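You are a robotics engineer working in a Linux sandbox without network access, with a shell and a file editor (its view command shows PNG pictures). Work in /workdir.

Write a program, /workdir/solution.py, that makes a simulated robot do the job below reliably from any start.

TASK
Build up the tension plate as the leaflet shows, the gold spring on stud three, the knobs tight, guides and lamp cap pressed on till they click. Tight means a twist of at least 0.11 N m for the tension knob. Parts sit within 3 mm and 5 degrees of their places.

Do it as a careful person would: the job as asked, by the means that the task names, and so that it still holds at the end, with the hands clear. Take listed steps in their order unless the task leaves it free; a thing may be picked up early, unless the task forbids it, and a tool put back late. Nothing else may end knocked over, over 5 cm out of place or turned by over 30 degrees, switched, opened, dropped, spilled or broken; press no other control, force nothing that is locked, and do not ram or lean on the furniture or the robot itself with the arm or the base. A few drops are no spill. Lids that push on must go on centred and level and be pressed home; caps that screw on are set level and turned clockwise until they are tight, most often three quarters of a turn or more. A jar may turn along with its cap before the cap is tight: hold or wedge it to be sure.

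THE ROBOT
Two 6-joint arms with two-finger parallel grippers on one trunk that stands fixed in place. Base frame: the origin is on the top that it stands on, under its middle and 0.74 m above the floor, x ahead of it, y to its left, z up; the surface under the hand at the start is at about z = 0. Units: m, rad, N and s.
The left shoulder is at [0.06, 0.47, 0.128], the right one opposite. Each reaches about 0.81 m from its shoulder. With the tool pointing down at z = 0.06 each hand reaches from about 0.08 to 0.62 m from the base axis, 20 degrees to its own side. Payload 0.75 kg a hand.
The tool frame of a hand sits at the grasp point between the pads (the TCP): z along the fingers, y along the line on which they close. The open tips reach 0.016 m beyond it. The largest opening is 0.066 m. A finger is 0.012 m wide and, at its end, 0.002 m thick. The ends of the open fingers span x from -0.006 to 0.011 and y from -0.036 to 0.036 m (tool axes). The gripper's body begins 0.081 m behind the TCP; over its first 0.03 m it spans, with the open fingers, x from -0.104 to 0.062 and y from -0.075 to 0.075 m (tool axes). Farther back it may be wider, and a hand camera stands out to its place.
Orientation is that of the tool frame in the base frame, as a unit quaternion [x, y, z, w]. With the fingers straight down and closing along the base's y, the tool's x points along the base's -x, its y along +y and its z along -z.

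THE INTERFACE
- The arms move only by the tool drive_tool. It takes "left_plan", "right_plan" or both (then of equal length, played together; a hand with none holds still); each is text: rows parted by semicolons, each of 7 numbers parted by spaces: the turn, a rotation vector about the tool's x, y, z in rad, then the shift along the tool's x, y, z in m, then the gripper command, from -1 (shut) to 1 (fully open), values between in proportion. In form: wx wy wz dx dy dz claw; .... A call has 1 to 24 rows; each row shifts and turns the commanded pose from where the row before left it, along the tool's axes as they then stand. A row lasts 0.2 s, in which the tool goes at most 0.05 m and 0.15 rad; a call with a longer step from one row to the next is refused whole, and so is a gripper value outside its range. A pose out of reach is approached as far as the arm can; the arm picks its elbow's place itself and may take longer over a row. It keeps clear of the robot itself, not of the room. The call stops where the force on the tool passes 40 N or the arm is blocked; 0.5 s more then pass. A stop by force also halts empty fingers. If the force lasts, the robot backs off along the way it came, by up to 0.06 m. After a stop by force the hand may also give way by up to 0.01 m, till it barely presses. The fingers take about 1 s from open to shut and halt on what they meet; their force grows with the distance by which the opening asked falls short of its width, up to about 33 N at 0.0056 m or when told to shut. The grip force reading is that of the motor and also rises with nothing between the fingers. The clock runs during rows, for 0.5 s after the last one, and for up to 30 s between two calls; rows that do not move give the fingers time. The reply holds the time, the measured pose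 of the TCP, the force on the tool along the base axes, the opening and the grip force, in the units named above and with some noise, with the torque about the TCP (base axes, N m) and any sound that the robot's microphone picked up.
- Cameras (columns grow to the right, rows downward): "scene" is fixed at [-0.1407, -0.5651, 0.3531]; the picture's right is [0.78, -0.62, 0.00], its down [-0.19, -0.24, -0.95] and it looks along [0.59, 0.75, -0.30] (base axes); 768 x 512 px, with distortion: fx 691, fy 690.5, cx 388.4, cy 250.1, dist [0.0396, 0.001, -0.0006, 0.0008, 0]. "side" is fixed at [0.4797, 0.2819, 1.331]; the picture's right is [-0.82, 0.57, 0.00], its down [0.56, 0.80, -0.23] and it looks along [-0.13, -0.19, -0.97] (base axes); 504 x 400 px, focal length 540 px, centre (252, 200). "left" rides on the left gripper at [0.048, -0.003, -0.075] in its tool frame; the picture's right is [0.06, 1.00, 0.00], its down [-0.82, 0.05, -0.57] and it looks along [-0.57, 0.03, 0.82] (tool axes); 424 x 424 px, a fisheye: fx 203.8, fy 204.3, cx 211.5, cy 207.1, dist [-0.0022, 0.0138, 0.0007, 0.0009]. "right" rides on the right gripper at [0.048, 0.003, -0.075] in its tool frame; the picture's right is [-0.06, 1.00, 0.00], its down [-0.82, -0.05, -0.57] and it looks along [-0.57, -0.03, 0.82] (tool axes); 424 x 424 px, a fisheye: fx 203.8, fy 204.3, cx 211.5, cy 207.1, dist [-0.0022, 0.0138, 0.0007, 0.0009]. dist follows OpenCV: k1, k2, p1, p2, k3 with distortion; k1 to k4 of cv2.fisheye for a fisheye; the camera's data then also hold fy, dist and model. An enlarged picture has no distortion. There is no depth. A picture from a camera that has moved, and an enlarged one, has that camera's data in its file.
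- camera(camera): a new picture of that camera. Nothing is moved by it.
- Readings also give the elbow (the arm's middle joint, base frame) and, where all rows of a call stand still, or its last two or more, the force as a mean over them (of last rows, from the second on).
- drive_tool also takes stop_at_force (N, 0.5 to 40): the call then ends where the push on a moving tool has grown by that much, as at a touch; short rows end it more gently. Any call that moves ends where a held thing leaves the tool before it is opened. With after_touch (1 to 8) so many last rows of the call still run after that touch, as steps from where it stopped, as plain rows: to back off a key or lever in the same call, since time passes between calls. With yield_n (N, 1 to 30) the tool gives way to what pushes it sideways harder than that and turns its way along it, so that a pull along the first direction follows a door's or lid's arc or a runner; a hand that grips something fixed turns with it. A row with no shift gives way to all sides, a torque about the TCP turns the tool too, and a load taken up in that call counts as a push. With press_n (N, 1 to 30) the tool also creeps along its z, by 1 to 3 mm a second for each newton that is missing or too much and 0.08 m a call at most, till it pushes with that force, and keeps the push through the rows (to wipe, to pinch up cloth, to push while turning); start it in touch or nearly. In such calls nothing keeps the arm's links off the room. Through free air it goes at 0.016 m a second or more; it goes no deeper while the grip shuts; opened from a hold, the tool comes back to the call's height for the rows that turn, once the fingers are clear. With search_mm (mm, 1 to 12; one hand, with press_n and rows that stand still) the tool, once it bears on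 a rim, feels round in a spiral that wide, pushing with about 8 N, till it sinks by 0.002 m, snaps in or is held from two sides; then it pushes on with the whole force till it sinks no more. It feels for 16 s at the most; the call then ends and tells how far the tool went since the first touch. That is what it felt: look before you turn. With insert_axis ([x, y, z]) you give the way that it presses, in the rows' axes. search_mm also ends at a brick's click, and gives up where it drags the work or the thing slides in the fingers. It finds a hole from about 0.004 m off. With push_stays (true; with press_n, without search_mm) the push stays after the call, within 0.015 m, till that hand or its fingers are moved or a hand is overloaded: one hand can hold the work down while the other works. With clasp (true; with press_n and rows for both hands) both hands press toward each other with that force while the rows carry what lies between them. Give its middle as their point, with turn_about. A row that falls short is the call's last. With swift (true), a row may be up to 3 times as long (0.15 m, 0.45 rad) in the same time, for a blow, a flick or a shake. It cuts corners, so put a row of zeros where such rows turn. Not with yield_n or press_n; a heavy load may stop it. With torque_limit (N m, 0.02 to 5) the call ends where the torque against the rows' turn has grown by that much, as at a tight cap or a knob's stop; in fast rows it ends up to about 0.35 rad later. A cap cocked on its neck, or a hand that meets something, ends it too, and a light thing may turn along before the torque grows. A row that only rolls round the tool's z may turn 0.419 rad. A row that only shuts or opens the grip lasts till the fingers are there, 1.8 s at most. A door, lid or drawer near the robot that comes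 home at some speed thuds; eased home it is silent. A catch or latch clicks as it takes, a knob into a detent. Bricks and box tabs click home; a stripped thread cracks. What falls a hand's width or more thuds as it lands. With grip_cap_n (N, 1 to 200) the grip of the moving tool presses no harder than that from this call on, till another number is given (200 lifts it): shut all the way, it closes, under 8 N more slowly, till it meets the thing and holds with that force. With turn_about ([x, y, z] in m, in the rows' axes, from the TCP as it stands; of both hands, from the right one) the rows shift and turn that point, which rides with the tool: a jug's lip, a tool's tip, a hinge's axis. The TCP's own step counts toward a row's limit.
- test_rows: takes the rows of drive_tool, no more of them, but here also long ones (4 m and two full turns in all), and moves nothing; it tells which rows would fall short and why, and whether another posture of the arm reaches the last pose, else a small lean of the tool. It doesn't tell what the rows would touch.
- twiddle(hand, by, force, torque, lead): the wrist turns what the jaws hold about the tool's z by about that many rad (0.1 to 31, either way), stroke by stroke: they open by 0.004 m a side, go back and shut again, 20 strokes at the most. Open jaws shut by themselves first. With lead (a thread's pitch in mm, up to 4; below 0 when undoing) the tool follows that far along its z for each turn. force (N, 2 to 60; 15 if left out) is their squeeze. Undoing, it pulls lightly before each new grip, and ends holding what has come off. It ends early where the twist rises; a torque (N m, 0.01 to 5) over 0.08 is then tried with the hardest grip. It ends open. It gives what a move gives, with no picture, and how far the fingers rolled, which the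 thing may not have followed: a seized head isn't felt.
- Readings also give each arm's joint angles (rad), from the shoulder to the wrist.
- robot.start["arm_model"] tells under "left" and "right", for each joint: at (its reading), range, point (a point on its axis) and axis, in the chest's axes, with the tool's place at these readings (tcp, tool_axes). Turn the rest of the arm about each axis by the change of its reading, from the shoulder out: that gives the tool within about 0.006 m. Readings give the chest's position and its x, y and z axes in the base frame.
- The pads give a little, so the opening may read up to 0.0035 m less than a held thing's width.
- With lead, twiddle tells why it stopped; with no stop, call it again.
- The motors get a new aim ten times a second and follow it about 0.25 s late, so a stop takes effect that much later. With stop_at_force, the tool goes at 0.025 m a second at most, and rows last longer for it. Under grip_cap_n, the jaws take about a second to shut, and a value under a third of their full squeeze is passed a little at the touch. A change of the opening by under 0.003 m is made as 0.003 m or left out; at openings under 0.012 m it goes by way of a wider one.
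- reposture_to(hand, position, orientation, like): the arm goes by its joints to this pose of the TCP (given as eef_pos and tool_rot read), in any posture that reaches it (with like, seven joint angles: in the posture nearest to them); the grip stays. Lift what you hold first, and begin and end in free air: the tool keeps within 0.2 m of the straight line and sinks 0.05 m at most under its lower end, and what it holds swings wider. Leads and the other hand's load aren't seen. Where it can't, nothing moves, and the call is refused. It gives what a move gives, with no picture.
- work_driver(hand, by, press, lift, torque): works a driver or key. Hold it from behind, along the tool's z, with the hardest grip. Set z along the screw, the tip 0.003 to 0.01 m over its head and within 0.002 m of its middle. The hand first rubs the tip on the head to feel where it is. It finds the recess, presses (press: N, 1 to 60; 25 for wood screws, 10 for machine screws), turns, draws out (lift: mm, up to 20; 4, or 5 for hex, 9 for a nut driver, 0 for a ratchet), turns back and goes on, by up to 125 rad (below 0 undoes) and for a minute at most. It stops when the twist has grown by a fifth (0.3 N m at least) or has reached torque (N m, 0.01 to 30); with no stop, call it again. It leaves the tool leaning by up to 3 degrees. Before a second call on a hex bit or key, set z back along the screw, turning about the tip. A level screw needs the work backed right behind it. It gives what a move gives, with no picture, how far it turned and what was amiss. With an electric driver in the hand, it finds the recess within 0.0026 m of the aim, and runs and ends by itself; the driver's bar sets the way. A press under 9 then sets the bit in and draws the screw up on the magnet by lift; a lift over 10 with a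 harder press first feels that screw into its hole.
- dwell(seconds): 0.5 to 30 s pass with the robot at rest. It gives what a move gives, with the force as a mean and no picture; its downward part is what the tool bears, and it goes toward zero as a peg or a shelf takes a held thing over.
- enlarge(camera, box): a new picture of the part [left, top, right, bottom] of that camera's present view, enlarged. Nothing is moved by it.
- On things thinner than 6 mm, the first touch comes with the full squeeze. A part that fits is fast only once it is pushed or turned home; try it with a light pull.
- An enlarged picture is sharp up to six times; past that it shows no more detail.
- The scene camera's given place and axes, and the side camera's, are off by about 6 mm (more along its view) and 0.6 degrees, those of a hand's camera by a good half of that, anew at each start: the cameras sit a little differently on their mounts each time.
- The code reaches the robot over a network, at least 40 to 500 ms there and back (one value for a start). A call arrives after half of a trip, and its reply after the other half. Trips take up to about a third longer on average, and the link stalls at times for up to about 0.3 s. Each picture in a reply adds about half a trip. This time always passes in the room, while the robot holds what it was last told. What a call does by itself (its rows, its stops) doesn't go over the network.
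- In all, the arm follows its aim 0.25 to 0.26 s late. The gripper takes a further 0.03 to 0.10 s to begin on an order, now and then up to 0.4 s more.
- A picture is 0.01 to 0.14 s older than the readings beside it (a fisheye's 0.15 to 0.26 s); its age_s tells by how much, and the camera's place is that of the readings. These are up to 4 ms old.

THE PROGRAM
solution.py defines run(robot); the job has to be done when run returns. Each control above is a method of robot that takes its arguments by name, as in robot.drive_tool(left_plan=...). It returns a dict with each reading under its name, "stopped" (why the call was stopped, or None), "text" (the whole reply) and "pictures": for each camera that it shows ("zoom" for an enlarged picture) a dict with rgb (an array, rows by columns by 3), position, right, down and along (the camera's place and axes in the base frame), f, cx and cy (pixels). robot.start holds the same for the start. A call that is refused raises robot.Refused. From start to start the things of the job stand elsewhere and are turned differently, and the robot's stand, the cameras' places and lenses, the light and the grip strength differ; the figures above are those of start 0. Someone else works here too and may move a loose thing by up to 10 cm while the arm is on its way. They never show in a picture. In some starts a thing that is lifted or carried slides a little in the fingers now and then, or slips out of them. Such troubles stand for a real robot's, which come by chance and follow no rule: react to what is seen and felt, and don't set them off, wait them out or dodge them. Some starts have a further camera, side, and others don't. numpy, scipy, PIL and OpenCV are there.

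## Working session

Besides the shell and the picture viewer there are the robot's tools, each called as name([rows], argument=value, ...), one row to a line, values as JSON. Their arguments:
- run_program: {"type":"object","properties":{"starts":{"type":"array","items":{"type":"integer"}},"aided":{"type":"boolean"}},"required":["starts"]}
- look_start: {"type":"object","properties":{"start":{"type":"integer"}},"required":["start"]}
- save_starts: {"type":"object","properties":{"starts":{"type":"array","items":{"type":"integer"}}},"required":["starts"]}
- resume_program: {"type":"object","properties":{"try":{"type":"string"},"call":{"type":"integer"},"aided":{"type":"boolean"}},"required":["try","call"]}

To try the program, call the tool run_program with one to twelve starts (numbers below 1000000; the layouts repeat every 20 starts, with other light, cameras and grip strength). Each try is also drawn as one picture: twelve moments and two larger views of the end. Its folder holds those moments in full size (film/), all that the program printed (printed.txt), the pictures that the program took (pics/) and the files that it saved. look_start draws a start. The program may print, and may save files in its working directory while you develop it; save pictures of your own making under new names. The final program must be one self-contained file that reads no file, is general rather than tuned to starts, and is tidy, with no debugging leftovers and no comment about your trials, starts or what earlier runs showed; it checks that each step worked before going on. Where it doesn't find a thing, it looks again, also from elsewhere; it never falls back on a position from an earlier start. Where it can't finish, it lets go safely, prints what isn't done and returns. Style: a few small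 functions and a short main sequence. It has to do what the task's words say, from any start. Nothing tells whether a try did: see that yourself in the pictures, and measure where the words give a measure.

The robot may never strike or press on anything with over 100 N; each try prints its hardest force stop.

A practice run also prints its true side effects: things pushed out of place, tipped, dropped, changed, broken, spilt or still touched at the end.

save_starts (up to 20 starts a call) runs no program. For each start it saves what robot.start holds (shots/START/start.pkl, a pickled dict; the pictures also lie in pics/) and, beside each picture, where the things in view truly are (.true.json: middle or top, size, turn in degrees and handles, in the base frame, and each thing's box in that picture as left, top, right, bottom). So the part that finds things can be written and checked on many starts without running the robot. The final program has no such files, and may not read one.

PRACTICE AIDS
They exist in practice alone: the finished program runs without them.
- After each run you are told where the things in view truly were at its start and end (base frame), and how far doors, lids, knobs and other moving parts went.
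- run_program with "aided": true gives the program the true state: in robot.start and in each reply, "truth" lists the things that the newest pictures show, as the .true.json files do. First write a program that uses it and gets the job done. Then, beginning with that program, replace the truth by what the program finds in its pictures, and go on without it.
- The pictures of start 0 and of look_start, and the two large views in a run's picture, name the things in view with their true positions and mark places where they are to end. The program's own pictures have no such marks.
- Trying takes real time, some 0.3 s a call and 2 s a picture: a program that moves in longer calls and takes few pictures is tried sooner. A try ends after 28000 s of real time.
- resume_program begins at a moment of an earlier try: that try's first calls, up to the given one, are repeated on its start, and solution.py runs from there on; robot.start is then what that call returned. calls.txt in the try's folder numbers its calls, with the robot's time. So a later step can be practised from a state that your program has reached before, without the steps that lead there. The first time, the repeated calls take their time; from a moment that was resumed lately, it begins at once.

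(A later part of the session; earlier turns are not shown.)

```bash
cd /workdir; cat dev/e_parts.py dev/f_plan.py
```

```text
# ---------------------------------------------------------------- the parts

class Kind:
    """A round part. Its outline and the circles on its top and bottom are given as (radius, height) in mm from the
    end that goes down; hold is the height at which the fingertips take it."""

    def __init__(self, name, colour, outline, top, bottom, hold):
        self.name, self.colour, self.hold = name, colour, hold / 1000
        self.rings = [(r / 1000, h / 1000, side) for side, rings in ((1, top), (-1, bottom)) for r, h in rings]
        self.outline = np.array([(0, outline[0][1]), *outline, (0, outline[-1][1])]) / 1000
        self.radius, self.height = self.outline.max(0)
        self.middle, self.opening = UP * self.height / 2, 2 * self.radius + .014

    def edges(self, eye):
        """Points and tangents of the edges that are seen from `eye`, all in the part's own frame."""
        points, tangents = self.silhouette(eye)
        for r, h, side in self.rings:
            if angle(eye - UP * h, UP * side) < 1:
                a = np.linspace(0, 2 * np.pi, int(r * 5000) + 12, endpoint=False)
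                points = np.vstack([points, np.c_[r * np.cos(a), r * np.sin(a), h + 0 * a]])
                tangents = np.vstack([tangents, np.c_[-np.sin(a), np.cos(a), 0 * a]])
        return points, tangents

    def silhouette(self, eye):
        (r, h), rho, phi = self.outline.T, np.hypot(*eye[:2]), np.arctan2(eye[1], eye[0])
        nr, nh = unit(np.c_[np.diff(h), -np.diff(r)]).T
        rows = []
        for k in range(1, len(r) - 1):
            a = np.linspace(0, 2 * np.pi, int(r[k] * 7000), endpoint=False)
            facing = [nr[j] * (rho * np.cos(a) - r[k]) + nh[j] * (eye[2] - h[k]) for j in (k - 1, k)]
            rows += [(r[k], h[k], b, nr[k - 1] + nr[k], nh[k - 1] + nh[k], -np.sin(phi + b), np.cos(phi + b), 0)
                     for b in a[facing[0] * facing[1] < 0]]
            graze = (r[k] - nh[k] * (eye[2] - h[k]) / nr[k]) / rho if abs(nr[k]) > .01 else 2
            if abs(graze) < 1:
                n = int(np.hypot(r[k + 1] - r[k], h[k + 1] - h[k]) * 1000 * min(1, 1.5 * rho / np.linalg.norm(eye)))
                rows += [(r[k] + (r[k + 1] - r[k]) * t, h[k] + (h[k + 1] - h[k]) * t, b, nr[k], nh[k],
                          -nh[k] * np.cos(phi + b), -nh[k] * np.sin(phi + b), nr[k])
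                         for t in (np.arange(n) + .5) / max(n, 1) for b in (np.arccos(graze), -np.arccos(graze))]
        rows = np.array(rows)
        c, s = np.cos(phi + rows[:, 2]), np.sin(phi + rows[:, 2])
        points, tangents = np.c_[rows[:, 0] * c, rows[:, 0] * s, rows[:, 1]], rows[:, 5:]
        rays = unit(points - eye)
        out = unit(np.cross(rays, tangents))
        side = np.sign((out * np.c_[rows[:, 3] * c, rows[:, 3] * s, rows[:, 4]]).sum(1))[:, None]
        beside = (points + .0002 * out * side)[:, None] + rays[:, None] * np.arange(-.03, .03, .0005)[:, None]
        free = ~(np.hypot(beside[..., 0], beside[..., 1]) < np.interp(beside[..., 2], h[1:-1], r[1:-1], 0, 0)).any(1)
        return points[free], (tangents * side)[free]


WASHER = Kind('felt washer', 'red', [(13, 0), (13, 4)], [(13, 4)], [], -1.5)
DISC = Kind('tension disc', 'blue', [(16, 0), (16, .6), (13, 4), (16, 7.4), (16, 8)], [(16, 8)], [(16, 0)], -1)
SEAT = Kind('spring seat', 'neutral', [(13, 0), (13, 8)], [(13, 8), (3.3, 2.1)], [(13, 0), (3.6, 0)], 0)
SPRING = Kind('silver spring', 'neutral', [(5.95, .7), (5.95, 17.3)], [(5.95, 17.3)], [(5.95, .7)], 9.5)
GOLD = Kind('gold spring', 'gold', [(5.95, .7), (5.95, 17.3)], [(5.95, 17.3)], [(5.95, .7)], 9.5)
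KNOB = Kind('tension knob', 'neutral', [(12, 0), (12, 15.5), (10.1, 18.5)], [(10.1, 18.5)], [(12, 0), (3.6, 0)], 5)
GUIDE = Kind('thread guide', 'neutral', [(2, 0), (2.7, 1), (2.7, 10), (6.5, 10.01), (6.5, 14), (4.9, 16), (6.5, 18),
                                         (6.5, 26.1), (5.7, 26.9)], [], [], 12.5)
CAP = Kind('lamp cap', 'green', [(9.5, 0), (9.5, 9), (8.75, 13.8), (6.1, 17.1), (3.1, 19.2)], [(8.75, 13.8)],
           [(9.5, 0), (6.5, 0)], 4)
EITHER_WAY_UP = (WASHER, DISC, SPRING, GOLD)


def tones(view, rgb):
    """Log colour ratios red/green and green/blue and the log brightness, all relative to the plate's."""
    L = np.log(np.maximum(rgb, 0) / view.arm.white + .02)
    return L[..., 0] - L[..., 1], L[..., 1] - L[..., 2], L.mean(-1)


def colour_masks(a, b):
    masks = {'red': (a > .65) & (b < .25), 'blue': b < -.35, 'green': (a < -.35) & (b > .15),
             'gold': (b > .7) & (a < .55) & (a > 0)}
    wood = cv2.medianBlur(np.clip((a + b) * 400, 70, 200).astype(np.uint8), 61) / 400
    tinted = cv2.dilate((masks['blue'] | masks['green']).astype(np.uint8), np.ones((9, 9)))
    masks['neutral'] = (a + b < .42 * wood) & (tinted == 0)
    return masks


def name_blob(colour, width, length, shade):
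    """The kind of part that a blob of this colour, size (mm) and brightness against its ground is."""
    if colour == 'neutral':
        if shade < -.27 and width > 16:
            return KNOB
        if width > 21:
            return SEAT
        return GUIDE if shade > .12 and length > 22 else SPRING
    kind = {'red': WASHER, 'blue': DISC, 'green': CAP, 'gold': GOLD}[colour]
    return kind if length > 1400 * kind.radius else None


def spot_parts(view, around=None, reach=.26):
    """Small things that stand out from the wood, as (kind, place, slant of the view on it)."""
    eye, grid = view.eye[:3, 3], np.arange(-reach, reach, .001)
    plane = frame(p=[*(eye if around is None else around)[:2], .02])
    rgb, valid = view.plan(plane, grid, grid)
    a, b, light = tones(view, rgb)
    found = []
    for colour, mask in colour_masks(a, b).items():
        mask = cv2.morphologyEx((mask & valid).astype(np.uint8), cv2.MORPH_CLOSE, np.ones((3, 3)))
        for contour in cv2.findContours(mask, cv2.RETR_EXTERNAL, cv2.CHAIN_APPROX_NONE)[0]:
            (u, v), size, _ = cv2.minAreaRect(contour)
            if min(size) < 7 or max(size) > 44:
                continue
            blob = cv2.drawContours(np.zeros_like(mask), [cv2.convexHull(contour)], -1, 1, -1)
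            ring = cv2.dilate(blob, np.ones((17, 17))) > cv2.dilate(blob, np.ones((7, 7)))
            warmth, ground = np.median((a + b)[blob > 0]), np.median((a + b)[ring])
            if valid[ring].mean() < .8 or not .12 < ground < .7 or abs(warmth - ground) < .17:
                continue
            kind = name_blob(colour, *sorted(size), np.median(light[blob > 0]) - np.median(light[ring]))
            place = carry(plane, [grid[0] + u / 1000, grid[0] + v / 1000, 0])
            if kind:
                found.append((kind, place, angle(place - eye, -UP)))
    return found


def colour_step(inner, outer):
    """How clearly two colours differ; a mere shadow counts little."""
    d = np.log((np.maximum(outer, 0) + 12) / (np.maximum(inner, 0) + 12))
    light = d.mean(-1, keepdims=True)
    return np.sqrt(np.square(d - light).sum(-1) / .02 ** 2 + (light[..., 0] / .1) ** 2)


def pixels_per_mm(view, T):
    return view.lens['f'] / np.linalg.norm(T[:3, 3]) / 1000


def outline_scores(view, kind, pose, shifts):
    """How well edges support the part's outline when its pose is moved by each of these base-frame shifts."""
    T = inv(view.eye) @ pose
    points, tangents = (e[::2] for e in kind.edges(inv(T)[:3, 3]))
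    step = edge_normals(view, T, points, tangents)[1] * max(1, .7 * pixels_per_mm(view, T))
    uv = project(view.lens, carry(T, points) + (shifts @ view.eye[:3, :3])[:, None])
    rating = colour_step(view.sample(uv - step), view.sample(uv + step))
    return (rating / (rating + 6)).mean(1)


def fit_part(views, kind, pose, doubt):
    """Refine a part's base-frame pose on each view in turn; also gives the share of its edges that was found."""
    shares = []
    for view in views:
        T = inv(view.eye) @ pose
        scale = pixels_per_mm(view, T)
        T, doubt, on = fit_edges(view, T, lambda T: kind.edges(inv(T)[:3, 3]), colour_step, doubt,
                                 [max(1.5, mm * scale) for mm in (1.2, .8, .5, .4)], .08 * scale)
        pose, doubt = view.eye @ T, doubt + spread(.0005, .002)
        shares.append(on.mean())
    return pose, np.mean(shares)


def match_part(views, kind, poses, span, axes=np.eye(3), tilt=.02):
    """The best fit within `span` (along these axes) of any of the poses, and the share of its edges found."""
    grid = np.array(list(product(*[np.arange(-round(s / step), round(s / step) + 1) * step
                                   for s, step in zip(span, (.001, .001, .002))])))
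    scores = np.array([sum(outline_scores(view, kind, pose, grid @ axes.T) for view in views) for pose in poses])
    scores -= .03 * np.square(grid / span).sum(1)
    fits = []
    for k in np.argsort(-scores.max(1))[:3]:
        doubt = spread(0, (.2, .08, 1e-4) if abs(poses[k][2, 2]) < .5 and len(poses) > 1 else (tilt, tilt, 1e-4))
        shift = poses[k][:3, :3].T @ axes * span / 2
        doubt[:3, :3] = shift @ shift.T
        fits.append(fit_part(views, kind, frame(p=axes @ grid[scores[k].argmax()]) @ poses[k], doubt))
    return max(fits, key=lambda fit: fit[1])


def track_part(view, kind, pose, span, tilt=.02):
    """Find a part again in one view, which tells little of shifts along its line of sight."""
    sight = unit(carry(pose, kind.middle) - view.eye[:3, 3])
    across = unit(np.cross(view.eye[:3, 1], sight))
    return match_part([view], kind, [pose], [span, span, .0009], np.c_[across, np.cross(sight, across), sight], tilt)


def resting(kind, place, axis):
    """The pose of a part with its middle at `place` and its upper end along `axis`."""
    side = unit(np.cross(UP, axis)) if abs(axis[2]) < .9 else np.array([0., 1., 0.])
    R = np.c_[np.cross(side, axis), side, axis]
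    return frame(R, place - R @ kind.middle)


def attitudes(kind):
    """The directions in which the upper end of a loose part may point."""
    lying = [np.array([np.cos(yaw), np.sin(yaw), 0]) for yaw in YAWS]
    if kind in EITHER_WAY_UP:
        return [UP] + lying[:12] * (kind is not WASHER)
    return [UP] * (kind is not GUIDE) + [-UP] + lying


def crossing(views, places):
    """The point nearest to the lines of sight on these places."""
    eyes = [view.eye[:3, 3] for view in views]
    across = [np.eye(3) - np.outer(unit(p - eye), unit(p - eye)) for p, eye in zip(places, eyes)]
    return np.linalg.solve(sum(across), sum(A @ eye for A, eye in zip(across, eyes)))


# ---------------------------------------------------------------- planning

DEGREES = np.arange(-180, 180, 5)
PITCHES = np.array([frame(DOWN @ rot([0, pitch, 0])) for pitch in np.radians(DEGREES)])
SPINS = np.array([frame(rot(UP * yaw)) for yaw in YAWS])
POOR_VIEW = np.maximum(-DEGREES, 0) / 4  # the cost of fitting a part with the camera on the low side
RELAY_COST = 7
Route = namedtuple('Route', 'cost picker pick_pitch fitter fit_pitch')


class Bench:
    """The arms and what is known of the things around them."""

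    def __init__(self, robot):
        self.arms = [Arm(robot, 'left'), Arm(robot, 'right')]
        self.plate = None
        self.loose = []  # (kind, place) of the parts still to be fitted

    def use(self, arm):
        """Take the other arm out of this one's way."""
        self.arms[self.arms[0] is arm].park()
        return arm

    def clearance(self, poses):
        """How far the hand stays from everything but the thing between its fingers."""
        posts = [(*p[:2], .018, .086) for p in carry(self.plate, STUDS)]
        posts += [(*p[:2], .012, .05) for p in carry(self.plate, [*HOLES, LAMP])]
        posts += [(*p[:2], kind.radius + .004, p[2] + .014) for kind, p in self.loose]
        room, tips, P = room_around(poses), carry(poses, GRIP[None])[:, 0], carry(poses, np.vstack([BODY, FINGERS]))
        for x, y, radius, top in posts:
            gaps = np.maximum(np.hypot(P[..., 0] - x, P[..., 1] - y) - radius, P[..., 2] - top).min(1)
            room = np.minimum(room, np.where(flat_distance(tips, [x, y, 0]) < .02, 1, gaps))
        return room

    def cost(self, arm, poses):
        """How awkward each of these tool poses is: 0 is easy, and it is infinite if it can't be taken."""
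        flat = poses.reshape(-1, 4, 4)
        slope = np.abs(flat[:, 2, 1])
        cost = np.where(slope < .3, (lean(flat) + slope) / .1, np.inf)
        some = lean(flat) < .72
        cost[~some] = np.inf
        if some.any():
            room = self.clearance(flat[some])
            cost[some] += arm.strain(flat[some]) + np.where(room < 0, np.inf, np.maximum(.015 - room, 0) / .003)
        return cost.reshape(poses.shape[:-2])

    def easiest(self, arm, poses):
        cost = self.cost(arm, poses)
        if cost.min() == np.inf:
            raise Trouble(f'the {arm.side} arm finds no way to reach there')
        return poses.reshape(-1, 4, 4)[cost.argmin()]


def lean(poses):
    return np.arccos(np.clip(-poses[..., 2, 2], -1, 1))


def lowest_tip(poses, opening):
    """The height of the lowest corner of the fingertips."""
    return carry(poses, cube(GRIP, np.array([.005, opening / 2, 0])))[..., 2].min(-1)


def grips_at(height):
    """Tool poses in a part's frame with the fingertips on its axis, by their pitch to it and their turn about it."""
    return frame(p=UP * height) @ SPINS @ PITCHES[:, None] @ frame(p=-GRIP)


def grips(kind, pose):
    """Tool poses that take a resting part; unless it is upright they leave its upper end free for the other hand."""
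    lying = abs(pose[2, 2]) < .7
    hold = .001 if lying else kind.hold if pose[2, 2] > 0 else .0065
    poses = pose @ grips_at(hold)
    poses[..., 2, 3] += carry(pose, UP * hold)[2] - .0037 * lying - lowest_tip(poses, kind.opening)
    return poses


def grip_costs(bench, kind, pose):
    """The cost of the easiest grip, by arm and pitch."""
    poses = grips(kind, pose)
    return np.array([np.where(lean(poses) < .62, bench.cost(arm, poses), np.inf).min(1) for arm in bench.arms])


def route(bench, take, put, upright):
    """The cheapest way with these grip costs: in one grip if the part is upright, else from hand to hand."""
    if upright:
        k, pitch = np.unravel_index((take + put).argmin(), take.shape)
        return Route((take + put).min(), bench.arms[k], pitch, bench.arms[k], pitch)
    return min((Route(take[k].min() + put[1 - k].min(), bench.arms[k], take[k].argmin(), bench.arms[1 - k], put[1 - k].argmin())
                for k in (0, 1)), key=lambda way: way.cost)


def relay(bench, kind, pose, take, put, spots):
    """The cheapest way to a set-down on one of the spots, counting the way on from there, and the pose at the spot."""
    lying = abs(pose[2, 2]) < .7
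    options = []
    for spot, axis in product(spots, attitudes(GUIDE)[1::4] if lying else [pose[:3, 2]]):
        stage = resting(kind, spot + UP * (kind.radius if lying else kind.height / 2), axis)
        between = grip_costs(bench, kind, stage)
        way = route(bench, take, between, True)
        options.append((way._replace(cost=way.cost + RELAY_COST + route(bench, between, put, axis[2] > .7).cost), stage))
    return min(options, key=lambda option: option[0].cost, default=(Route(np.inf, *[None] * 4), None))


def free_spots(arm):
    """Some places in the middle of the bench where the wood is bare and flat."""
    grid, spots = np.arange(-.2, .2, .002), []
    plane = frame(p=[.28, 0, .01])
    arm.travel(hanging([.28, .048 * arm.sign, .255], arm.sign * np.pi / 2))
    view = arm.look()
    rgb, valid = view.plan(plane, grid, grid)
    a, b, light = tones(view, cv2.GaussianBlur(rgb, (0, 0), .8))
    step = sum(cv2.morphologyEx(t, cv2.MORPH_GRADIENT, np.ones((4, 4))) for t in (a, b, .4 * light))
    bare = valid & (step < .12) & (a + b > .12)
    room = cv2.distanceTransform(bare.astype(np.uint8), cv2.DIST_L2, 5) * .002
    X, Y = np.meshgrid(grid, grid)
    places = carry(plane, np.dstack([X, Y, 0 * X - .004]))
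    room *= (places[..., 0] > .14) & (places[..., 0] < .44)
    dbg_save('spots', (view, rgb, step, room.copy()))
    while room.max() > .026 and len(spots) < 12:
        spots.append(places.reshape(-1, 3)[room.argmax()])
        room *= flat_distance(places, spots[-1]) > .04
    return spots


def meeting(giver, taker, kind, pitch):
    """Where the giver should hold the part for the taker, and the taker's grip in the part's frame."""
    holds = grips_at(kind.hold)[pitch]
    R = (giver.load @ holds)[:, :3, :3]
    misfit = np.abs(R[:, 1, 1]) if kind.radius > .009 else 1 - np.abs(R[:, 1, 1]) + np.maximum(R[:, 2, 0], 0)
    turns = np.array([frame(R) for R in Rotation.random(4000, random_state=0).as_matrix()])
    best = (np.inf, None, None)
    for hold, x, y in product(holds[misfit < misfit.min() + .02], (.24, .3, .36), (-.06, 0, .06)):
        gives = frame(p=[x, y, .22]) @ turns @ frame(p=-GRIP)
        takes = gives @ giver.load @ hold
        cost = 2 * lean(takes) / .1 + lean(gives) / .1
        for arm, poses in ((giver, gives), (taker, takes), (taker, takes @ frame(p=-.1 * UP))):
            apart = (poses[:, 1, 2] * arm.sign < .05) & (room_around(poses) > .04)
            cost += np.where(apart, arm.strain(poses), np.inf)
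        if cost.min() < best[0]:
            best = (cost.min(), gives[cost.argmin()], hold)
    if best[0] == np.inf:
        raise Trouble(f'the hands find no way to pass on the {kind.name}')
    return best[1:]
```

```bash
cd /workdir; cat dev/g_hand.py dev/h_job.py dev/x_dbg.py dev/exp9.py; cat tmp/lib.py
```

```text
# ---------------------------------------------------------------- finding parts

def note_parts(bench, views):
    """Add the parts that these views show to the bench's list, each as it is seen from most nearly above."""
    for kind, place, slant in sorted((part for view in views for part in spot_parts(view)), key=lambda part: part[2]):
        known = any(flat_distance(place, p) < .025 for _, p in bench.loose)
        if not known and slant < .62 and .1 < place[0] < .56 and abs(place[1]) < .58:
            bench.loose.append((kind, place))


def survey(bench):
    bench.loose = []
    note_parts(bench, [view for arm in bench.arms for view in sweep(bench.use(arm))])


def lookout(bench, place):
    """An arm and a pose over the place in which it can roll its wrist both ways."""
    leans = [np.zeros(3)] + [by * np.array([np.cos(a), np.sin(a), 0]) for by in (.15, .3, .45, .6) for a in YAWS[::2]]
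    poses = np.array([turned(hanging(place, yaw), by, place) for by in leans for yaw in YAWS[::2]]) @ frame(p=-.095 * UP)
    rolled = poses[:, None] @ np.array([frame(rot(UP * roll)) for roll in np.linspace(-1.3, 1.3, 5)])
    free = bench.clearance(rolled.reshape(-1, 4, 4)).reshape(-1, 5).min(1) > .005
    cost = np.array([np.where(free & (np.abs(arm.rough_postures(poses)[:, 5]) < 1.4), arm.strain(poses), np.inf)
                     + lean(poses) / .1 + flat_distance(place, arm.shoulder) for arm in bench.arms])
    if cost.min() == np.inf:
        raise Trouble('a part lies where no camera can see it closely')
    k, best = np.unravel_index(cost.argmin(), cost.shape)
    return bench.use(bench.arms[k]), poses[best]


def look_twice(arm, T, place):
    """Two close pictures of a place from either side, by a roll of the wrist about the pose T."""
    arm.claw = 1.
    arm.travel(T @ frame(rot(-1.3 * UP)))
    first = arm.look(cube(place, .02))
    arm.must(arm.roll(2.6))
    return [first, arm.look(cube(place, .02))]


def measure(bench, kind, place):
    """The pose of the part of this kind at about this place, or None if it isn't there."""
    views = look_twice(*lookout(bench, place), place)
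    seen = [min(spot_parts(view, place, .06), key=lambda part: flat_distance(part[1], place), default=None) for view in views]
    if None in seen or kind not in [part[0] for part in seen]:
        dbg('not seen', kind.name, place * 1e3, [s and s[0].name for s in seen])
        return None
    middle, span = crossing(views, [part[1] for part in seen]), np.array([.004, .004, .008])
    fits = [match_part(views, kind, [resting(kind, middle, axis) for axis in axes], span)
            for axes in (attitudes(kind)[:1], attitudes(kind)[1:]) if axes]
    pose, share = max(fits, key=lambda fit: fit[1] + .08 * (fit[0][2, 2] > .9))
    dbg('measured', kind.name, 'spot', place * 1e3, 'foot', pose[:3, 3] * 1e3, 'axis', pose[:3, 2], np.array([f[1] for f in fits]))
    axis = UP * np.sign(pose[2, 2]) if abs(pose[2, 2]) > .7 else unit(pose[:3, 2] * [1, 1, 0])
    return resting(kind, carry(pose, kind.middle), axis) if share > .3 else None


def find(bench, kind, near):
    """The pose of a loose part of this kind. If none is where it was seen, the bench is searched again."""
    for search in range(3):
        if search:
            survey(bench)
        for part in sorted((part for part in bench.loose if part[0] is kind), key=lambda part: flat_distance(part[1], near)):
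            bench.loose = [other for other in bench.loose if other is not part]
            pose = measure(bench, *part)
            if pose is not None:
                return pose
    raise Trouble(f'no {kind.name} was found')


# ---------------------------------------------------------------- handling parts

def check_load(arm, kind, tilt=.015):
    """Measure how the part lies in the fingers; it is trouble if they don't hold it."""
    expected = arm.pose @ arm.load
    view = arm.look(cube(carry(expected, kind.middle), .016))
    pose, share = track_part(view, kind, expected, .004, tilt)
    dbg('   load', kind.name, (inv(view.tool) @ pose)[:3, 3] * 1e3, 'change', gap(expected, pose) * [1e3, 1e3, 1e3, 57, 57, 57], round(share, 2), arm.reading('opening'))
    dbg_save('load', (view, kind, expected, pose))
    if share < .22 or not .002 < arm.reading('opening') < 2 * kind.radius + .003:
        raise Trouble(f'the {kind.name} is not held properly')
    arm.load = inv(view.tool) @ pose


def grasp(arm, kind, pose, T, way):
    """Come along `way` to the tool pose T, corrected by a last look at the part, and shut the fingers on it."""
    arm.claw = kind.opening / .033 - 1
    arm.travel(frame(p=-.03 * way) @ T)
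    view = arm.look(cube(carry(pose, kind.middle), .02))
    seen, share = track_part(view, kind, pose, .006)
    by = carry(seen, kind.middle) - carry(pose, kind.middle)
    dbg('  grasp', arm.side, 'lean', round(np.degrees(lean(T))), 'stretch', round(np.linalg.norm(arm.wrist(T)), 3), 'moved', by * 1e3, round(share, 2))
    dbg_save('grasp', (view, kind, pose, seen))
    if share < .22:
        raise Trouble(f'the {kind.name} is no longer where it was')
    stopped = arm.close_in(GRIP, carry(T, GRIP) + by, (18, 11, 6, 2, 0, 0), 12, way)
    dbg('   at', (carry(arm.pose, GRIP) - carry(T, GRIP) - by) * 1e3, stopped and 'STOP')
    arm.set_jaws(0, 20 if kind is WASHER else 200)
    load = inv(arm.pose) @ frame(p=by) @ pose
    arm.load = resting_in_hand(load, kind)


def resting_in_hand(load, kind):
    """A part's pose in the tool frame once the pads have centred it and squared it up."""
    axis = unit(load[:3, 2] * [1, kind.height < kind.radius, 1])
    across = unit(np.cross([0, 1, 0], axis))
    R = np.c_[across, np.cross(axis, across), axis]
    return frame(R, carry(load, kind.middle) * [1, 0, 1] - R @ kind.middle)


def pick(bench, arm, kind, pose, pitch):
    grasp(arm, kind, pose, bench.easiest(bench.use(arm), grips(kind, pose)[pitch]), -UP)
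    arm.withdraw(UP * .05)
    check_load(arm, kind)


def release(arm, kind, way=UP):
    arm.set_jaws(kind.opening)
    arm.load = None
    arm.withdraw(way * .05)


def set_down(bench, arm, kind, stage):
    """Lower the held part to about this pose until it rests on the wood, and let go."""
    T = bench.easiest(arm, stage @ SPINS @ inv(arm.load))
    arm.travel(raised(T, .035))
    check_load(arm, kind)
    for _ in range(5):
        height = arm.pose[2, 3]
        left = height - T[2, 3] + .012
        stopped = arm.shift(-UP * left, rows=int(left / .003) + 1, stop_at_force=5)
        dbg('   touch', (arm.pose @ arm.load)[:3, 3] * 1e3, arm.reading('ft_force'), stopped and 'STOP')
        if not stopped or height - arm.pose[2, 3] < .002:
            break
    bench.loose.append((kind, carry(arm.pose @ arm.load, kind.middle)))
    release(arm, kind)


def hand_over(giver, taker, kind, pitch):
    """Pass the part to the other hand, which takes it by its upper end."""
    G, hold = meeting(giver, taker, kind, pitch)
    giver.move(raised(giver.pose, .2 - giver.pose[2, 3]), G)
    check_load(giver, kind)
    pose = giver.pose @ giver.load
    T = pose @ hold @ frame(p=-.09 * UP)
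    dbg('  meet', giver.side, G[:3, 3], np.degrees(giver.q), np.degrees(taker.rough_postures(T[None])[0]))
    T = T @ frame(rot(-UP * (taker.rough_postures(T[None]) * taker.mirror)[0, 5]))
    views = look_twice(taker, T, carry(pose, kind.middle))
    seen, share = match_part(views, kind, [pose], np.full(3, .006), tilt=.03)
    dbg('   offered', gap(pose, seen) * [1e3, 1e3, 1e3, 57, 57, 57], round(share, 2))
    dbg_save('offer', (views, kind, pose, seen))
    if share < .22:
        raise Trouble(f'the {kind.name} can not be seen in the other hand')
    grasp(taker, kind, seen, seen @ hold, (seen @ hold)[:3, 2])
    release(giver, kind, -giver.pose[:3, 2])
    giver.park()
    check_load(taker, kind)


def refit_plate(bench, arm):
    """Measure the plate anew from where the hand is, so that both are known in the same terms."""
    view = arm.look()
    T, _, sides = fit_plate(view, bench.plate, spread((.005, .005, .001), (.003, .003, .03)), (6, 4, 3, 2, 1.5, 1.5))
    dbg('   plate', gap(bench.plate, view.eye @ T) * 1e3, sides)
    if min(sides[::2].max(), sides[1::2].max()) > .3:
        P = view.eye @ T
        bench.plate = frame(rot(UP * np.arctan2(P[1, 0], P[0, 0])), P[:3, 3])
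        return True
    return False


def rim_in_view(bench, arm, poses):
    """For each tool pose, the share of the plate's long and short sides that its camera sees past the fingers."""
    P = np.array([carry(inv(T @ arm.mount) @ bench.plate, RIM) for T in poses])
    u, v = np.moveaxis(project(arm.lens, P) - [arm.lens['cx'], arm.lens['cy']], -1, 0)
    seen = (np.hypot(u, v) < 195) & (v < -10)
    sides = np.array([seen[:, RIM_ALONG @ d > .5].mean(1) for d in ([1, 0, 0], [-1, 0, 0], [0, 1, 0], [0, -1, 0])])
    return np.minimum(sides[:2].max(0), sides[2:].max(0))


def insert(bench, arm, step):
    """Bring the held part over its stud or hole and down as far as it goes lightly."""
    def options(height):
        return bench.plate @ frame(p=step.site + UP * height) @ SPINS @ inv(arm.load)

    over = options(step.gate + .016)
    cost = bench.cost(arm, options(step.foot)) + bench.cost(arm, over) + 8 * np.maximum(.8 - rim_in_view(bench, arm, over), 0)
    spin = cost.argmin()
    if cost[spin] == np.inf:
        raise Trouble(f'the {step.kind.name} can not be brought to its place')
    arm.travel(options(.06)[spin])
    refit_plate(bench, arm)
    dbg('  insert', arm.side, 'cost', round(cost[spin], 1), 'stretch', round(np.linalg.norm(arm.wrist(over[spin])), 3), 'rim', round(rim_in_view(bench, arm, over)[spin], 2))
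    for attempt in range(4):
        if step.gate < .03 or attempt:
            arm.move(options(step.gate + .018)[spin])
            refit_plate(bench, arm)
        check_load(arm, step.kind, .05 if attempt else .015)
        foot = arm.load[:3, 3]
        gate = carry(bench.plate, step.site + UP * step.gate)
        arm.close_in(foot, gate, (11, 8, 6, 4, 2, 1))
        dbg('   gate', (carry(arm.pose, foot) - gate) * 1e3, 'tilt', (arm.pose @ arm.load)[:2, 2] * 57)
        fingers = lowest_tip(arm.pose, step.kind.opening) - carry(arm.pose, foot)[2]
        depth = step.gate - max(step.foot + .0008, step.floor - fingers)
        gaps = [-mm for mm in (2, 5, 9, 16, 24, 31, 36) if mm < depth * 1000 - 2] + [-depth * 1000] * 2
        stopped = arm.close_in(foot, gate, gaps, 8)
        reached = gate[2] - carry(arm.pose, foot)[2]
        dbg('   down', (carry(arm.pose, foot) - gate) * 1e3, 'of', round(depth * 1e3, 1), arm.reading('ft_force'), stopped and 'STOP')
        if reached > min(depth - .001, .005):
            return
        arm.withdraw(UP * .03)
    raise Trouble(f'the {step.kind.name} would not go on')


# ---------------------------------------------------------------- the job

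Step = namedtuple('Step', 'kind site foot gate floor')
STEPS = ([Step(WASHER, site, 0, STUD_HEIGHT, .0008) for site in STUDS]
         + [Step(DISC, site, .004, STUD_HEIGHT, .0008) for site in STUDS]
         + [Step(SEAT, site, .012, STUD_HEIGHT, .0128) for site in STUDS]
         + [Step(kind, site, .014, STUD_HEIGHT, .0215) for kind, site in zip((SPRING, SPRING, GOLD), STUDS)]
         + [Step(KNOB, site, .038, STUD_HEIGHT, 0) for site in STUDS]
         + [Step(GUIDE, site, -.01, 0, .001) for site in HOLES]
         + [Step(CAP, LAMP, 0, .01, .001)])


def fetch(bench, step):
    """Get a part for this step into the hand that will fit it, by way of the bench or the other hand if need be."""
    kind, goal = step.kind, bench.plate @ frame(p=step.site + UP * step.foot)
    near = goal[:3, 3]
    for relays in range(3):
        pose = find(bench, kind, near)
        take, put = grip_costs(bench, kind, pose), grip_costs(bench, kind, goal) + POOR_VIEW
        way, stage = route(bench, take, put, pose[2, 2] > .7), None
        dbg(' route', round(way.cost, 1), way.picker.side, DEGREES[way.pick_pitch], way.fitter.side, DEGREES[way.fit_pitch], 'least', round(take.min() + put.min(), 1))
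        if way.cost > take.min() + put.min() + RELAY_COST + 3 + 10 * relays:
            spots = free_spots(bench.use(bench.arms[take.min(1).argmin()]))
            way, stage = min((way, None), relay(bench, kind, pose, take, put, spots), key=lambda option: option[0].cost)
            dbg(' relay', len(spots), round(way.cost, 1), way.picker.side, DEGREES[way.pick_pitch], stage is not None and stage[:3, 2:].T.ravel())
        if way.cost == np.inf:
            break
        pick(bench, way.picker, kind, pose, way.pick_pitch)
        if stage is None:
            if way.fitter is not way.picker:
                hand_over(way.picker, way.fitter, kind, way.fit_pitch)
            return way.fitter
        set_down(bench, way.picker, kind, stage)
        near = stage[:3, 3]
    raise Trouble(f'the {kind.name} is out of reach')


def inspect(bench, arm, step, rise=.006):
    """How far above its final height the step's part sits on the plate, or None if it isn't there."""
    refit_plate(bench, arm)
    pose = bench.plate @ frame(p=step.site + UP * step.foot)
    view = arm.look(cube(carry(pose, step.kind.middle), .02))
    seen, share = match_part([view], step.kind, [pose], np.array([.001, .001, rise]))
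    dbg('  inspect', step.kind.name, gap(pose, seen) * [1e3, 1e3, 1e3, 57, 57, 57], round(share, 2))
    return (seen[2, 3] - pose[2, 3]) if share > .25 else None


def prepare(bench):
    """Find the plate and the parts, and calibrate both arms on the plate."""
    views = []
    for arm in bench.arms:
        arm.park()
    for arm in bench.arms[::-1]:
        views += sweep(bench.use(arm))
        if not measure_mount(arm):
            raise Trouble('the fingertips could not be seen')
    plate = find_plate(views)
    if plate is None:
        raise Trouble('the plate was not found')
    calibration = Calibration(bench.arms, plate)
    for arm in bench.arms:
        calibration.extend(bench.use(arm))
    bench.plate = calibration.plate
    note_parts(bench, views)
    bench.views, bench.calibration = views, calibration


# ---- development only
import pickle, time, os
np.set_printoptions(precision=2, suppress=True, linewidth=200)
class Counting:
    def __init__(s, robot): s._r = robot; s.start = robot.start; s.Refused = robot.Refused; s.n = 0; s.log = []
    def __getattr__(s, name):
        if name.startswith('_'): raise AttributeError(name)
        f = getattr(s._r, name)
        def call(**kw):
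            r = f(**kw); s.n += 1
            s.log.append((s.n, name, kw, {k: v for k, v in r.items() if k != 'pictures'}))
            return r
        return call
    def __getstate__(s): return {'n': s.n, 'start': s.start, 'log': []}
    def __setstate__(s, d): s.__dict__.update(d)
def _vget(s):
    d = dict(s.__dict__); d.pop('rgb'); return d
def _vset(s, d):
    s.__dict__.update(d); s.rgb = cv2.GaussianBlur(s.lens['rgb'].astype(np.float32), (0, 0), .6)
View.__getstate__ = _vget; View.__setstate__ = _vset
class _P(pickle.Pickler):
    def persistent_id(s, o):
        if isinstance(o, type) and o.__name__ in ('View', 'Arm', 'Calibration', 'Counting', 'Bench', 'Step'): return o.__name__
        if type(o).__name__ == 'Kind': return [k for k, v in globals().items() if v is o and k.isupper()][0]
class _U(pickle.Unpickler):
    def persistent_load(s, n): return globals()[n]
def save(o, f):
    with open(f, 'wb') as h: _P(h).dump(o)
def load(f):
    with open(f, 'rb') as h: return _U(h).load()
def fix_white(D):
    for a in D['arms']:
        if hasattr(a,'white'): continue
        cs=[]
        for v in D['views']:
            if v.arm is not a: continue
            r,ok=v.plan(D['cal'].plate,np.arange(-.1,.1,.005),np.arange(-.05,.05,.005)); ok&=r.max(2)>90
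            if ok.sum()>100: cs.append(np.median(r[ok],0))
        a.white=np.median(cs,0)
def box(p,w): return p+np.array([[x,y,z] for x in(-w,w) for y in(-w,w) for z in(-w/2,w/2)])*[1,1,1]
def say(a,tag): print(tag,a.reply['t'],'tips',carry(a.pose,GRIP)*1e3,'F',a.reading('ft_force'),'open',a.reading('opening'),'grip',a.reading('grasp_force'),extra(a))

_R = [None]
def dbg(*a):
    r = _R[0]
    print(f'[{r.n} {next((l[3]["t"] for l in r.log[::-1] if "t" in l[3]), 0):.0f}]' if r is not None and r.log else '', *a, flush=True)
def old_bench(robot, f):
    D = load(f); fix_white(D); b = Bench.__new__(Bench); b.arms = D['arms']; b.plate = D['cal'].plate; b.loose = []
    for a in b.arms: a.robot = robot; a.load = None; a.mirror = np.array([-a.sign, 1, 1, -a.sign, 1, -a.sign])
    note_parts(b, D['views'])
    return b
def wake(robot, f):
    b = load(f)
    for a in b.arms: a.robot = robot
    return b
def keep(bench):
    import copy
    b = copy.copy(bench); b.__dict__.pop('debug', None); b.__dict__.pop('views', None); b.__dict__.pop('calibration', None)
    save(b, f'state{_R[0].n}.pkl')

def extra(a): return [l for l in a.reply['text'].split('\n') if not l.startswith(('left', 'right', 'chest', 't:', 'stops so', 'truth'))]

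import copy
_S = []
def _freeze(o):
    if isinstance(o, View):
        v = View.__new__(View); v.__dict__.update(o.__dict__); v.arm = copy.copy(o.arm); v.arm.robot = None; v.arm.reply = None
        v.arm.lens = {k: x for k, x in v.arm.lens.items() if k != 'rgb'}; v.rgb = None
        return v
    return type(o)(map(_freeze, o)) if type(o) in (list, tuple) else o
def dbg_save(tag, o):
    if _R[0] is not None: _S.append((_R[0].n, tag, _freeze(o)))
def dump(robot):
    pickle.dump(robot.log, open('log.pkl', 'wb')); save(_S, 'seen.pkl')
def xpress(bench, arm, step):
    top = carry(bench.plate, step.site + UP * (step.foot + step.kind.height))
    T = bench.easiest(arm, frame(p=top) @ SPINS @ PITCHES[:, None] @ frame(p=-GRIP))
    arm.claw = -1; arm.travel(raised(T, .035)); arm.set_jaws(0); refit_plate(bench, arm)
    top = carry(bench.plate, step.site + UP * (step.foot + step.kind.height))
    arm.close_in(GRIP, top, (20, 14, 10, 8), 10); say(arm, 'over')
    arm.close_in(GRIP, top, (6, 4, 2, 0, -2), 5); say(arm, 'touch'); print(top * 1e3)
    for f in (10, 20, 30):
        arm.drive([], hold=12, press_n=f); say(arm, f'press {f}')
    
    arm.withdraw(UP * .05); arm.set_jaws(.04); inspect(bench, arm, step)
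def run(robot):
    robot = _R[0] = Counting(robot); robot.n = 82; t0 = time.time()
    bench = old_bench(robot, '/workdir/runs/013_start19/state82.pkl')
    try:
        for step in STEPS[-2:-4:-1]:
            arm = fetch(bench, step); keep(bench); print('real', time.time() - t0, time.process_time())
            insert(bench, arm, step); keep(bench)
            for f in (12, 18, 24, 30):
                arm.drive([], hold=8, press_n=f, insert_axis=(-arm.pose[2, :3]).tolist()); say(arm, f'press {f}')
                if arm.reply.get('heard'): break
            arm.drive([], hold=8, press_n=1, insert_axis=(-arm.pose[2, :3]).tolist()); say(arm, 'unload')
            release(arm, step.kind); inspect(bench, arm, step); keep(bench); print('real', time.time() - t0, time.process_time())
    finally:
        dump(robot)
import sys,glob; sys.path+=['/workdir/tmp']
for _f in sorted(glob.glob('/workdir/dev/[a-h]_*.py'))+['/workdir/dev/x_dbg.py']: exec(compile(open(_f).read(),_f,'exec'))
from mont import mont
def bgr(v): return v.lens['rgb'][...,::-1].copy()
def dots(im,uv,c,r=1):
    for u in np.clip(uv,-999,1999): cv2.circle(im,(int(round(u[0]*8)),int(round(u[1]*8))),int(r*8),c,-1,cv2.LINE_AA,3)
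def fix_white(D):
    for a in D['arms']:
        if hasattr(a,'white'): continue
        cs=[]
        for v in D['views']:
            if v.arm is not a: continue
            r,ok=v.plan(D['cal'].plate,np.arange(-.1,.1,.005),np.arange(-.05,.05,.005)); ok&=r.max(2)>90
            if ok.sum()>100: cs.append(np.median(r[ok],0))
        a.white=np.median(cs,0)
```

```bash
cd /workdir; cat runs/023_start19/printed.txt | cut -c1-330; ls runs/023_start19 runs/023_start19/pics | head -80
```

```text
[86 250] measured thread guide spot [236.81  13.44  20.  ] foot [247.46   1.93  12.62] axis [-0.66  0.75  0.03] [0.21 0.49]
[86 250]  route 2.0 right -90 left 0 least 2.0
[91 268]   grasp right lean 0 stretch 0.519 moved [-0.52  1.79  0.78] 0.59
[97 277]    at [-1.02 -0.15 -1.01] False
[100 282]    load thread guide [ 3.97 -1.41  9.95] change [-0.95 -1.88  1.48  0.08  0.   -0.  ] 0.33 0.0046
[103 291]    load thread guide [ 3.91 -1.02  8.83] change [-0.44  0.56  0.85  0.29  0.16  0.  ] 0.46 0.0043
[103 291]   meet right [0.3  0.05 0.23] [ 50.93  17.21  88.98  71.81  46.06 -84.72] [ 48.45   6.07  65.92  16.99  89.96 149.26]
[108 302]    offered [ 0.81  3.65  0.16 -0.69  0.02  0.  ] 0.75
[112 314]   grasp left lean 24 stretch 0.502 moved [-1.73 -0.08  0.06] 0.81
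[118 324]    at [-1.33 -0.06 -1.55] False
[124 340]    load thread guide [ 5.92  0.34 24.95] change [-0.16  1.1  -0.52  0.18 -0.29  0.  ] 0.47 0.0112
real 92.15754771232605 2.545384992
[126 343]    plate [-0.02 -0.01 -0.29 -0.79  2.77 -0.45] [0.69 0.86 0.31 0.16]
[126 343]   insert left cost 3.8 stretch 0.4 rim 0.76
[128 346]    plate [-0.08 -0.46  0.01  0.45  0.36  1.29] [0.54 0.84 0.   0.  ]
[129 346]    load thread guide [ 5.82  0.28 25.08] change [ 0.79  0.29 -0.15 -0.07 -0.58  0.  ] 0.42 0.0116
[135 355]    gate [-0.12  1.46  0.92] tilt [ 0.16 -0.38]
[136 357]    down [-0.06  1.48  0.89] of 8.0 [-0.4, 0.2, 0.4] STOP
[139 361]    plate [ 0.04  0.19 -0.    0.22  0.17  0.46] [0.54 0.84 0.   0.  ]
[140 361]    load thread guide [ 5.66  0.35 25.41] change [ 0.78  0.45 -0.17 -0.01 -0.21 -0.  ] 0.49 0.0116
[146 371]    gate [-0.32 -0.15  1.15] tilt [-0.13  0.3 ]
[149 375]    down [ 0.34 -0.49 -4.47] of 8.2 [-0.1, -0.4, 0.3] STOP
[152 379]    plate [ 0.08  0.11  0.    0.2   0.14 -0.58] [0.54 0.84 0.   0.  ]
[153 379]    load thread guide [ 5.3   0.05 26.01] change [ 0.64 -0.06 -0.08 -0.76 -0.28 -0.  ] 0.47 0.0116
[159 389]    gate [-1.    0.37  0.96] tilt [-1.26 -0.26]
[162 393]    down [ 0.51  0.1  -4.7 ] of 8.8 [0.2, 1.0, 1.0] STOP
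[165 398]    plate [ 0.01 -0.02  0.    0.51  0.38  0.24] [0.51 0.86 0.   0.  ]
[166 398]    load thread guide [ 5.36  0.29 26.49] change [ 0.21  0.33 -0.13  0.53  0.81 -0.  ] 0.44 0.0116
[171 406]    gate [0.17 0.24 1.24] tilt [-0.49  1.28]
[174 410]    down [ 0.22  0.24 -5.33] of 9.1 [0.3, -0.7, 0.1] STOP
press 12 412.5 tips [317.47 191.49  34.67] F [-3.2, 2.5, 9.9] open 0.0116 grip 32.4 []
press 18 414.9 tips [317.67 190.64  34.05] F [-4.7, 4.4, 19.3] open 0.0116 grip 32.9 []
press 24 417.4 tips [318.3  190.1   33.23] F [-6.8, 7.6, 24.2] open 0.0116 grip 33.2 []
press 30 420.1 tips [318.82 189.03  30.89] F [0.0, -0.4, 0.6] open 0.0116 grip 33.3 ['stopped in row 8 (left hand): the force on the tool passed its limit at 41 N (the readings are from after the stop); the commanded pose is now the measured one']
unload 422.5 tips [318.82 189.03  30.89] F [-1.4, 1.8, 2.0] open 0.0116 grip 33.1 []
[182 428]    plate [-0.37  0.3  -0.34  0.39  0.51  0.52] [0.81 0.84 0.24 0.  ]
[183 428]   inspect thread guide [ 0.18 -0.45 -0.59 -1.37 -1.21  0.  ] 0.51
real 336.01938223838806 3.179384183
[188 440] measured thread guide spot [518.07 217.35  20.  ] foot [534.11 224.76  13.95] axis [-0.74 -0.67  0.  ] [0.2 0.7]
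[188 440]  route inf left -70 right -180 least 12.1
[192 456]  relay 12 22.6 left -70 [ 0.5   0.87  0.    0.13 -0.09  0.01]
[196 470]   grasp left lean 25 stretch 0.468 moved [ 0.2  -0.15 -0.31] 0.65
[201 478]    at [-0.13  0.03  0.55] False
[204 483]    load thread guide [ 4.37 -1.34 18.42] change [-0.06 -1.61  0.16  0.12 -0.07 -0.  ] 0.37 0.004
[208 497]    load thread guide [ 4.36 -1.54 18.5 ] change [ 0.16  0.2  -0.16 -0.04  0.21  0.  ] 0.33 0.004
[209 502]    touch [133.87 -98.71   6.83] [-0.4, -0.9, 0.9] STOP
[210 503]    touch [ 134.84 -100.62    6.88] [-0.2, 0.8, 4.1] None
[218 526] measured thread guide spot [141.38 -88.87   6.61] foot [129.61 -96.35   9.93] axis [ 0.48  0.88 -0.01] [0.29 0.62]
[218 526]  route 0.0 right -90 left 0 least 0.0
[221 536]   grasp right lean 0 stretch 0.396 moved [-0.3   0.39 -0.09] 0.64
[226 544]    at [ 0.26  0.06 -0.55] False
[229 549]    load thread guide [ 4.31 -1.86 10.7 ] change [-0.6  -1.67  0.66  0.13 -0.05  0.  ] 0.29 0.0043
[232 558]    load thread guide [ 3.97 -1.1   9.26] change [-0.63  1.08  1.12  0.41  0.01 -0.  ] 0.33 0.0043
[232 558]   meet right [0.3  0.05 0.23] [ 50.95  17.72  88.63  72.13  46.25 -84.58] [ 47.76   6.06  66.37  17.75  90.09 148.88]
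[237 569]    offered [ 4.13  3.46 -2.33 -0.25  0.3  -0.  ] 0.79
[241 583]   grasp left lean 25 stretch 0.496 moved [-1.09  0.83 -0.35] 0.86
[246 590]    at [ 0.09 -0.19 -0.03] False
[252 606]    load thread guide [ 4.21 -0.94 25.53] change [ 0.06  0.17  0.12 -0.46 -0.32 -0.  ] 0.44 0.0116
real 463.9452805519104 5.755803048
[255 618]    plate [ 0.2  -0.75  0.53  0.78 -0.23  0.09] [0.77 0.32 0.22 0.81]
[255 618]   insert left cost 1.8 stretch 0.448 rim 0.68
[257 620]    plate [-0.15 -0.15  0.3   0.83  0.12  8.13] [0.39 0.08 0.18 0.57]
[258 620]    load thread guide [ 4.23 -1.11 25.24] change [ 0.9  -0.71  0.53 -0.47 -0.1   0.  ] 0.33 0.0116
[264 629]    gate [0.68 0.15 5.37] tilt [ 0.31 -0.1 ]
[265 631]    down [0.4  0.09 4.99] of 8.1 [-0.8, 0.6, -0.5] STOP
[268 635]    plate [-0.09  0.06 -0.27  0.19  1.39 -1.1 ] [0.43 0.11 0.15 0.65]
[269 635]    load thread guide [ 5.27 -1.92 25.18] change [-0.15 -1.15  0.15 -1.76  0.83  0.  ] 0.27 0.0116
[275 644]    gate [ 0.39 -0.78  5.18] tilt [ 0.5  -0.51]
[276 646]    down [-0.68 -0.52  4.89] of 7.7 [-0.1, 0.7, 0.5] STOP
[279 650]    plate [ 0.2  -0.63  0.45  1.64  0.08 -7.46] [0.72 0.08 0.16 0.68]
[280 650]    load thread guide [ 3.02 -0.73 24.29] change [ 2.57  0.8   1.19  1.61 -0.55 -0.  ] 0.24 0.0116
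[286 659]    gate [0.13 0.05 2.8 ] tilt [-2.03  1.3 ]
[288 662]    down [ 0.13 -0.63 -1.04] of 6.4 [0.7, -0.2, -0.2] STOP
[291 666]    plate [ 1.08 -0.88 -0.49 -1.94 -0.31 26.34] [0.84 0.05 0.19 0.7 ]
[292 666]    load thread guide [ 3.78 -1.01 24.19] change [ 0.11 -0.44  0.36  0.45 -2.07 -0.  ] 0.3 0.0116
[298 676]    gate [1.32 0.7  5.61] tilt [-1.11  2.53]
[301 680]    down [ -1.79 -14.16  -6.95] of 6.6 [-1.0, 0.9, -0.3] STOP
press 12 682.9 tips [381.72 182.79  31.49] F [-4.5, 3.4, 12.4] open 0.0116 grip 33.3 []
press 18 685.3 tips [381.89 182.77  31.53] F [-5.5, 4.7, 17.8] open 0.0116 grip 32.8 []
press 24 687.7 tips [381.95 182.66  31.56] F [-7.9, 7.0, 24.6] open 0.0116 grip 33.6 []
press 30 690.1 tips [382.09 182.55  31.47] F [-9.9, 9.3, 28.3] open 0.0116 grip 33.6 []
unload 692.5 tips [379.18 185.05  31.58] F [-1.7, 1.4, 0.5] open 0.0116 grip 32.9 []
[309 698]    plate [-0.25 -0.31 -0.02 -1.78  0.06  0.6 ] [0.97 0.24 0.35 0.95]
[310 698]   inspect thread guide [-0.2   0.04  2.3  -0.05 -0.58 -0.  ] 0.05
real 696.8637385368347 6.378601774
runs/023_start19:
calls.txt
film
film.png
log.pkl
pics
printed.txt
seen.pkl
solution.py
state124.pkl
state174.pkl
state183.pkl
state252.pkl
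state301.pkl
state310.pkl

runs/023_start19/pics:
112_zoom.json
112_zoom.png
115_zoom.json
115_zoom.png
121_zoom.json
121_zoom.png
131_zoom.json
131_zoom.png
134_zoom.json
134_zoom.png
138_zoom.json
138_zoom.png
140_zoom.json
140_zoom.png
145_zoom.json
145_zoom.png
158_zoom.json
158_zoom.png
160_left.json
160_left.png
162_left.json
162_left.png
163_zoom.json
163_zoom.png
174_left.json
174_left.png
175_zoom.json
175_zoom.png
188_left.json
188_left.png
189_zoom.json
189_zoom.png
202_left.json
202_left.png
203_zoom.json
203_zoom.png
220_left.json
220_left.png
221_zoom.json
221_zoom.png
225_zoom.json
225_zoom.png
227_zoom.json
227_zoom.png
231_left.json
231_left.png
236_zoom.json
236_zoom.png
244_zoom.json
244_zoom.png
249_zoom.json
249_zoom.png
258_zoom.json
258_zoom.png
260_zoom.json
260_zoom.png
263_zoom.json
263_zoom.png
272_zoom.json
272_zoom.png
275_zoom.json
275_zoom.png
278_zoom.json
```

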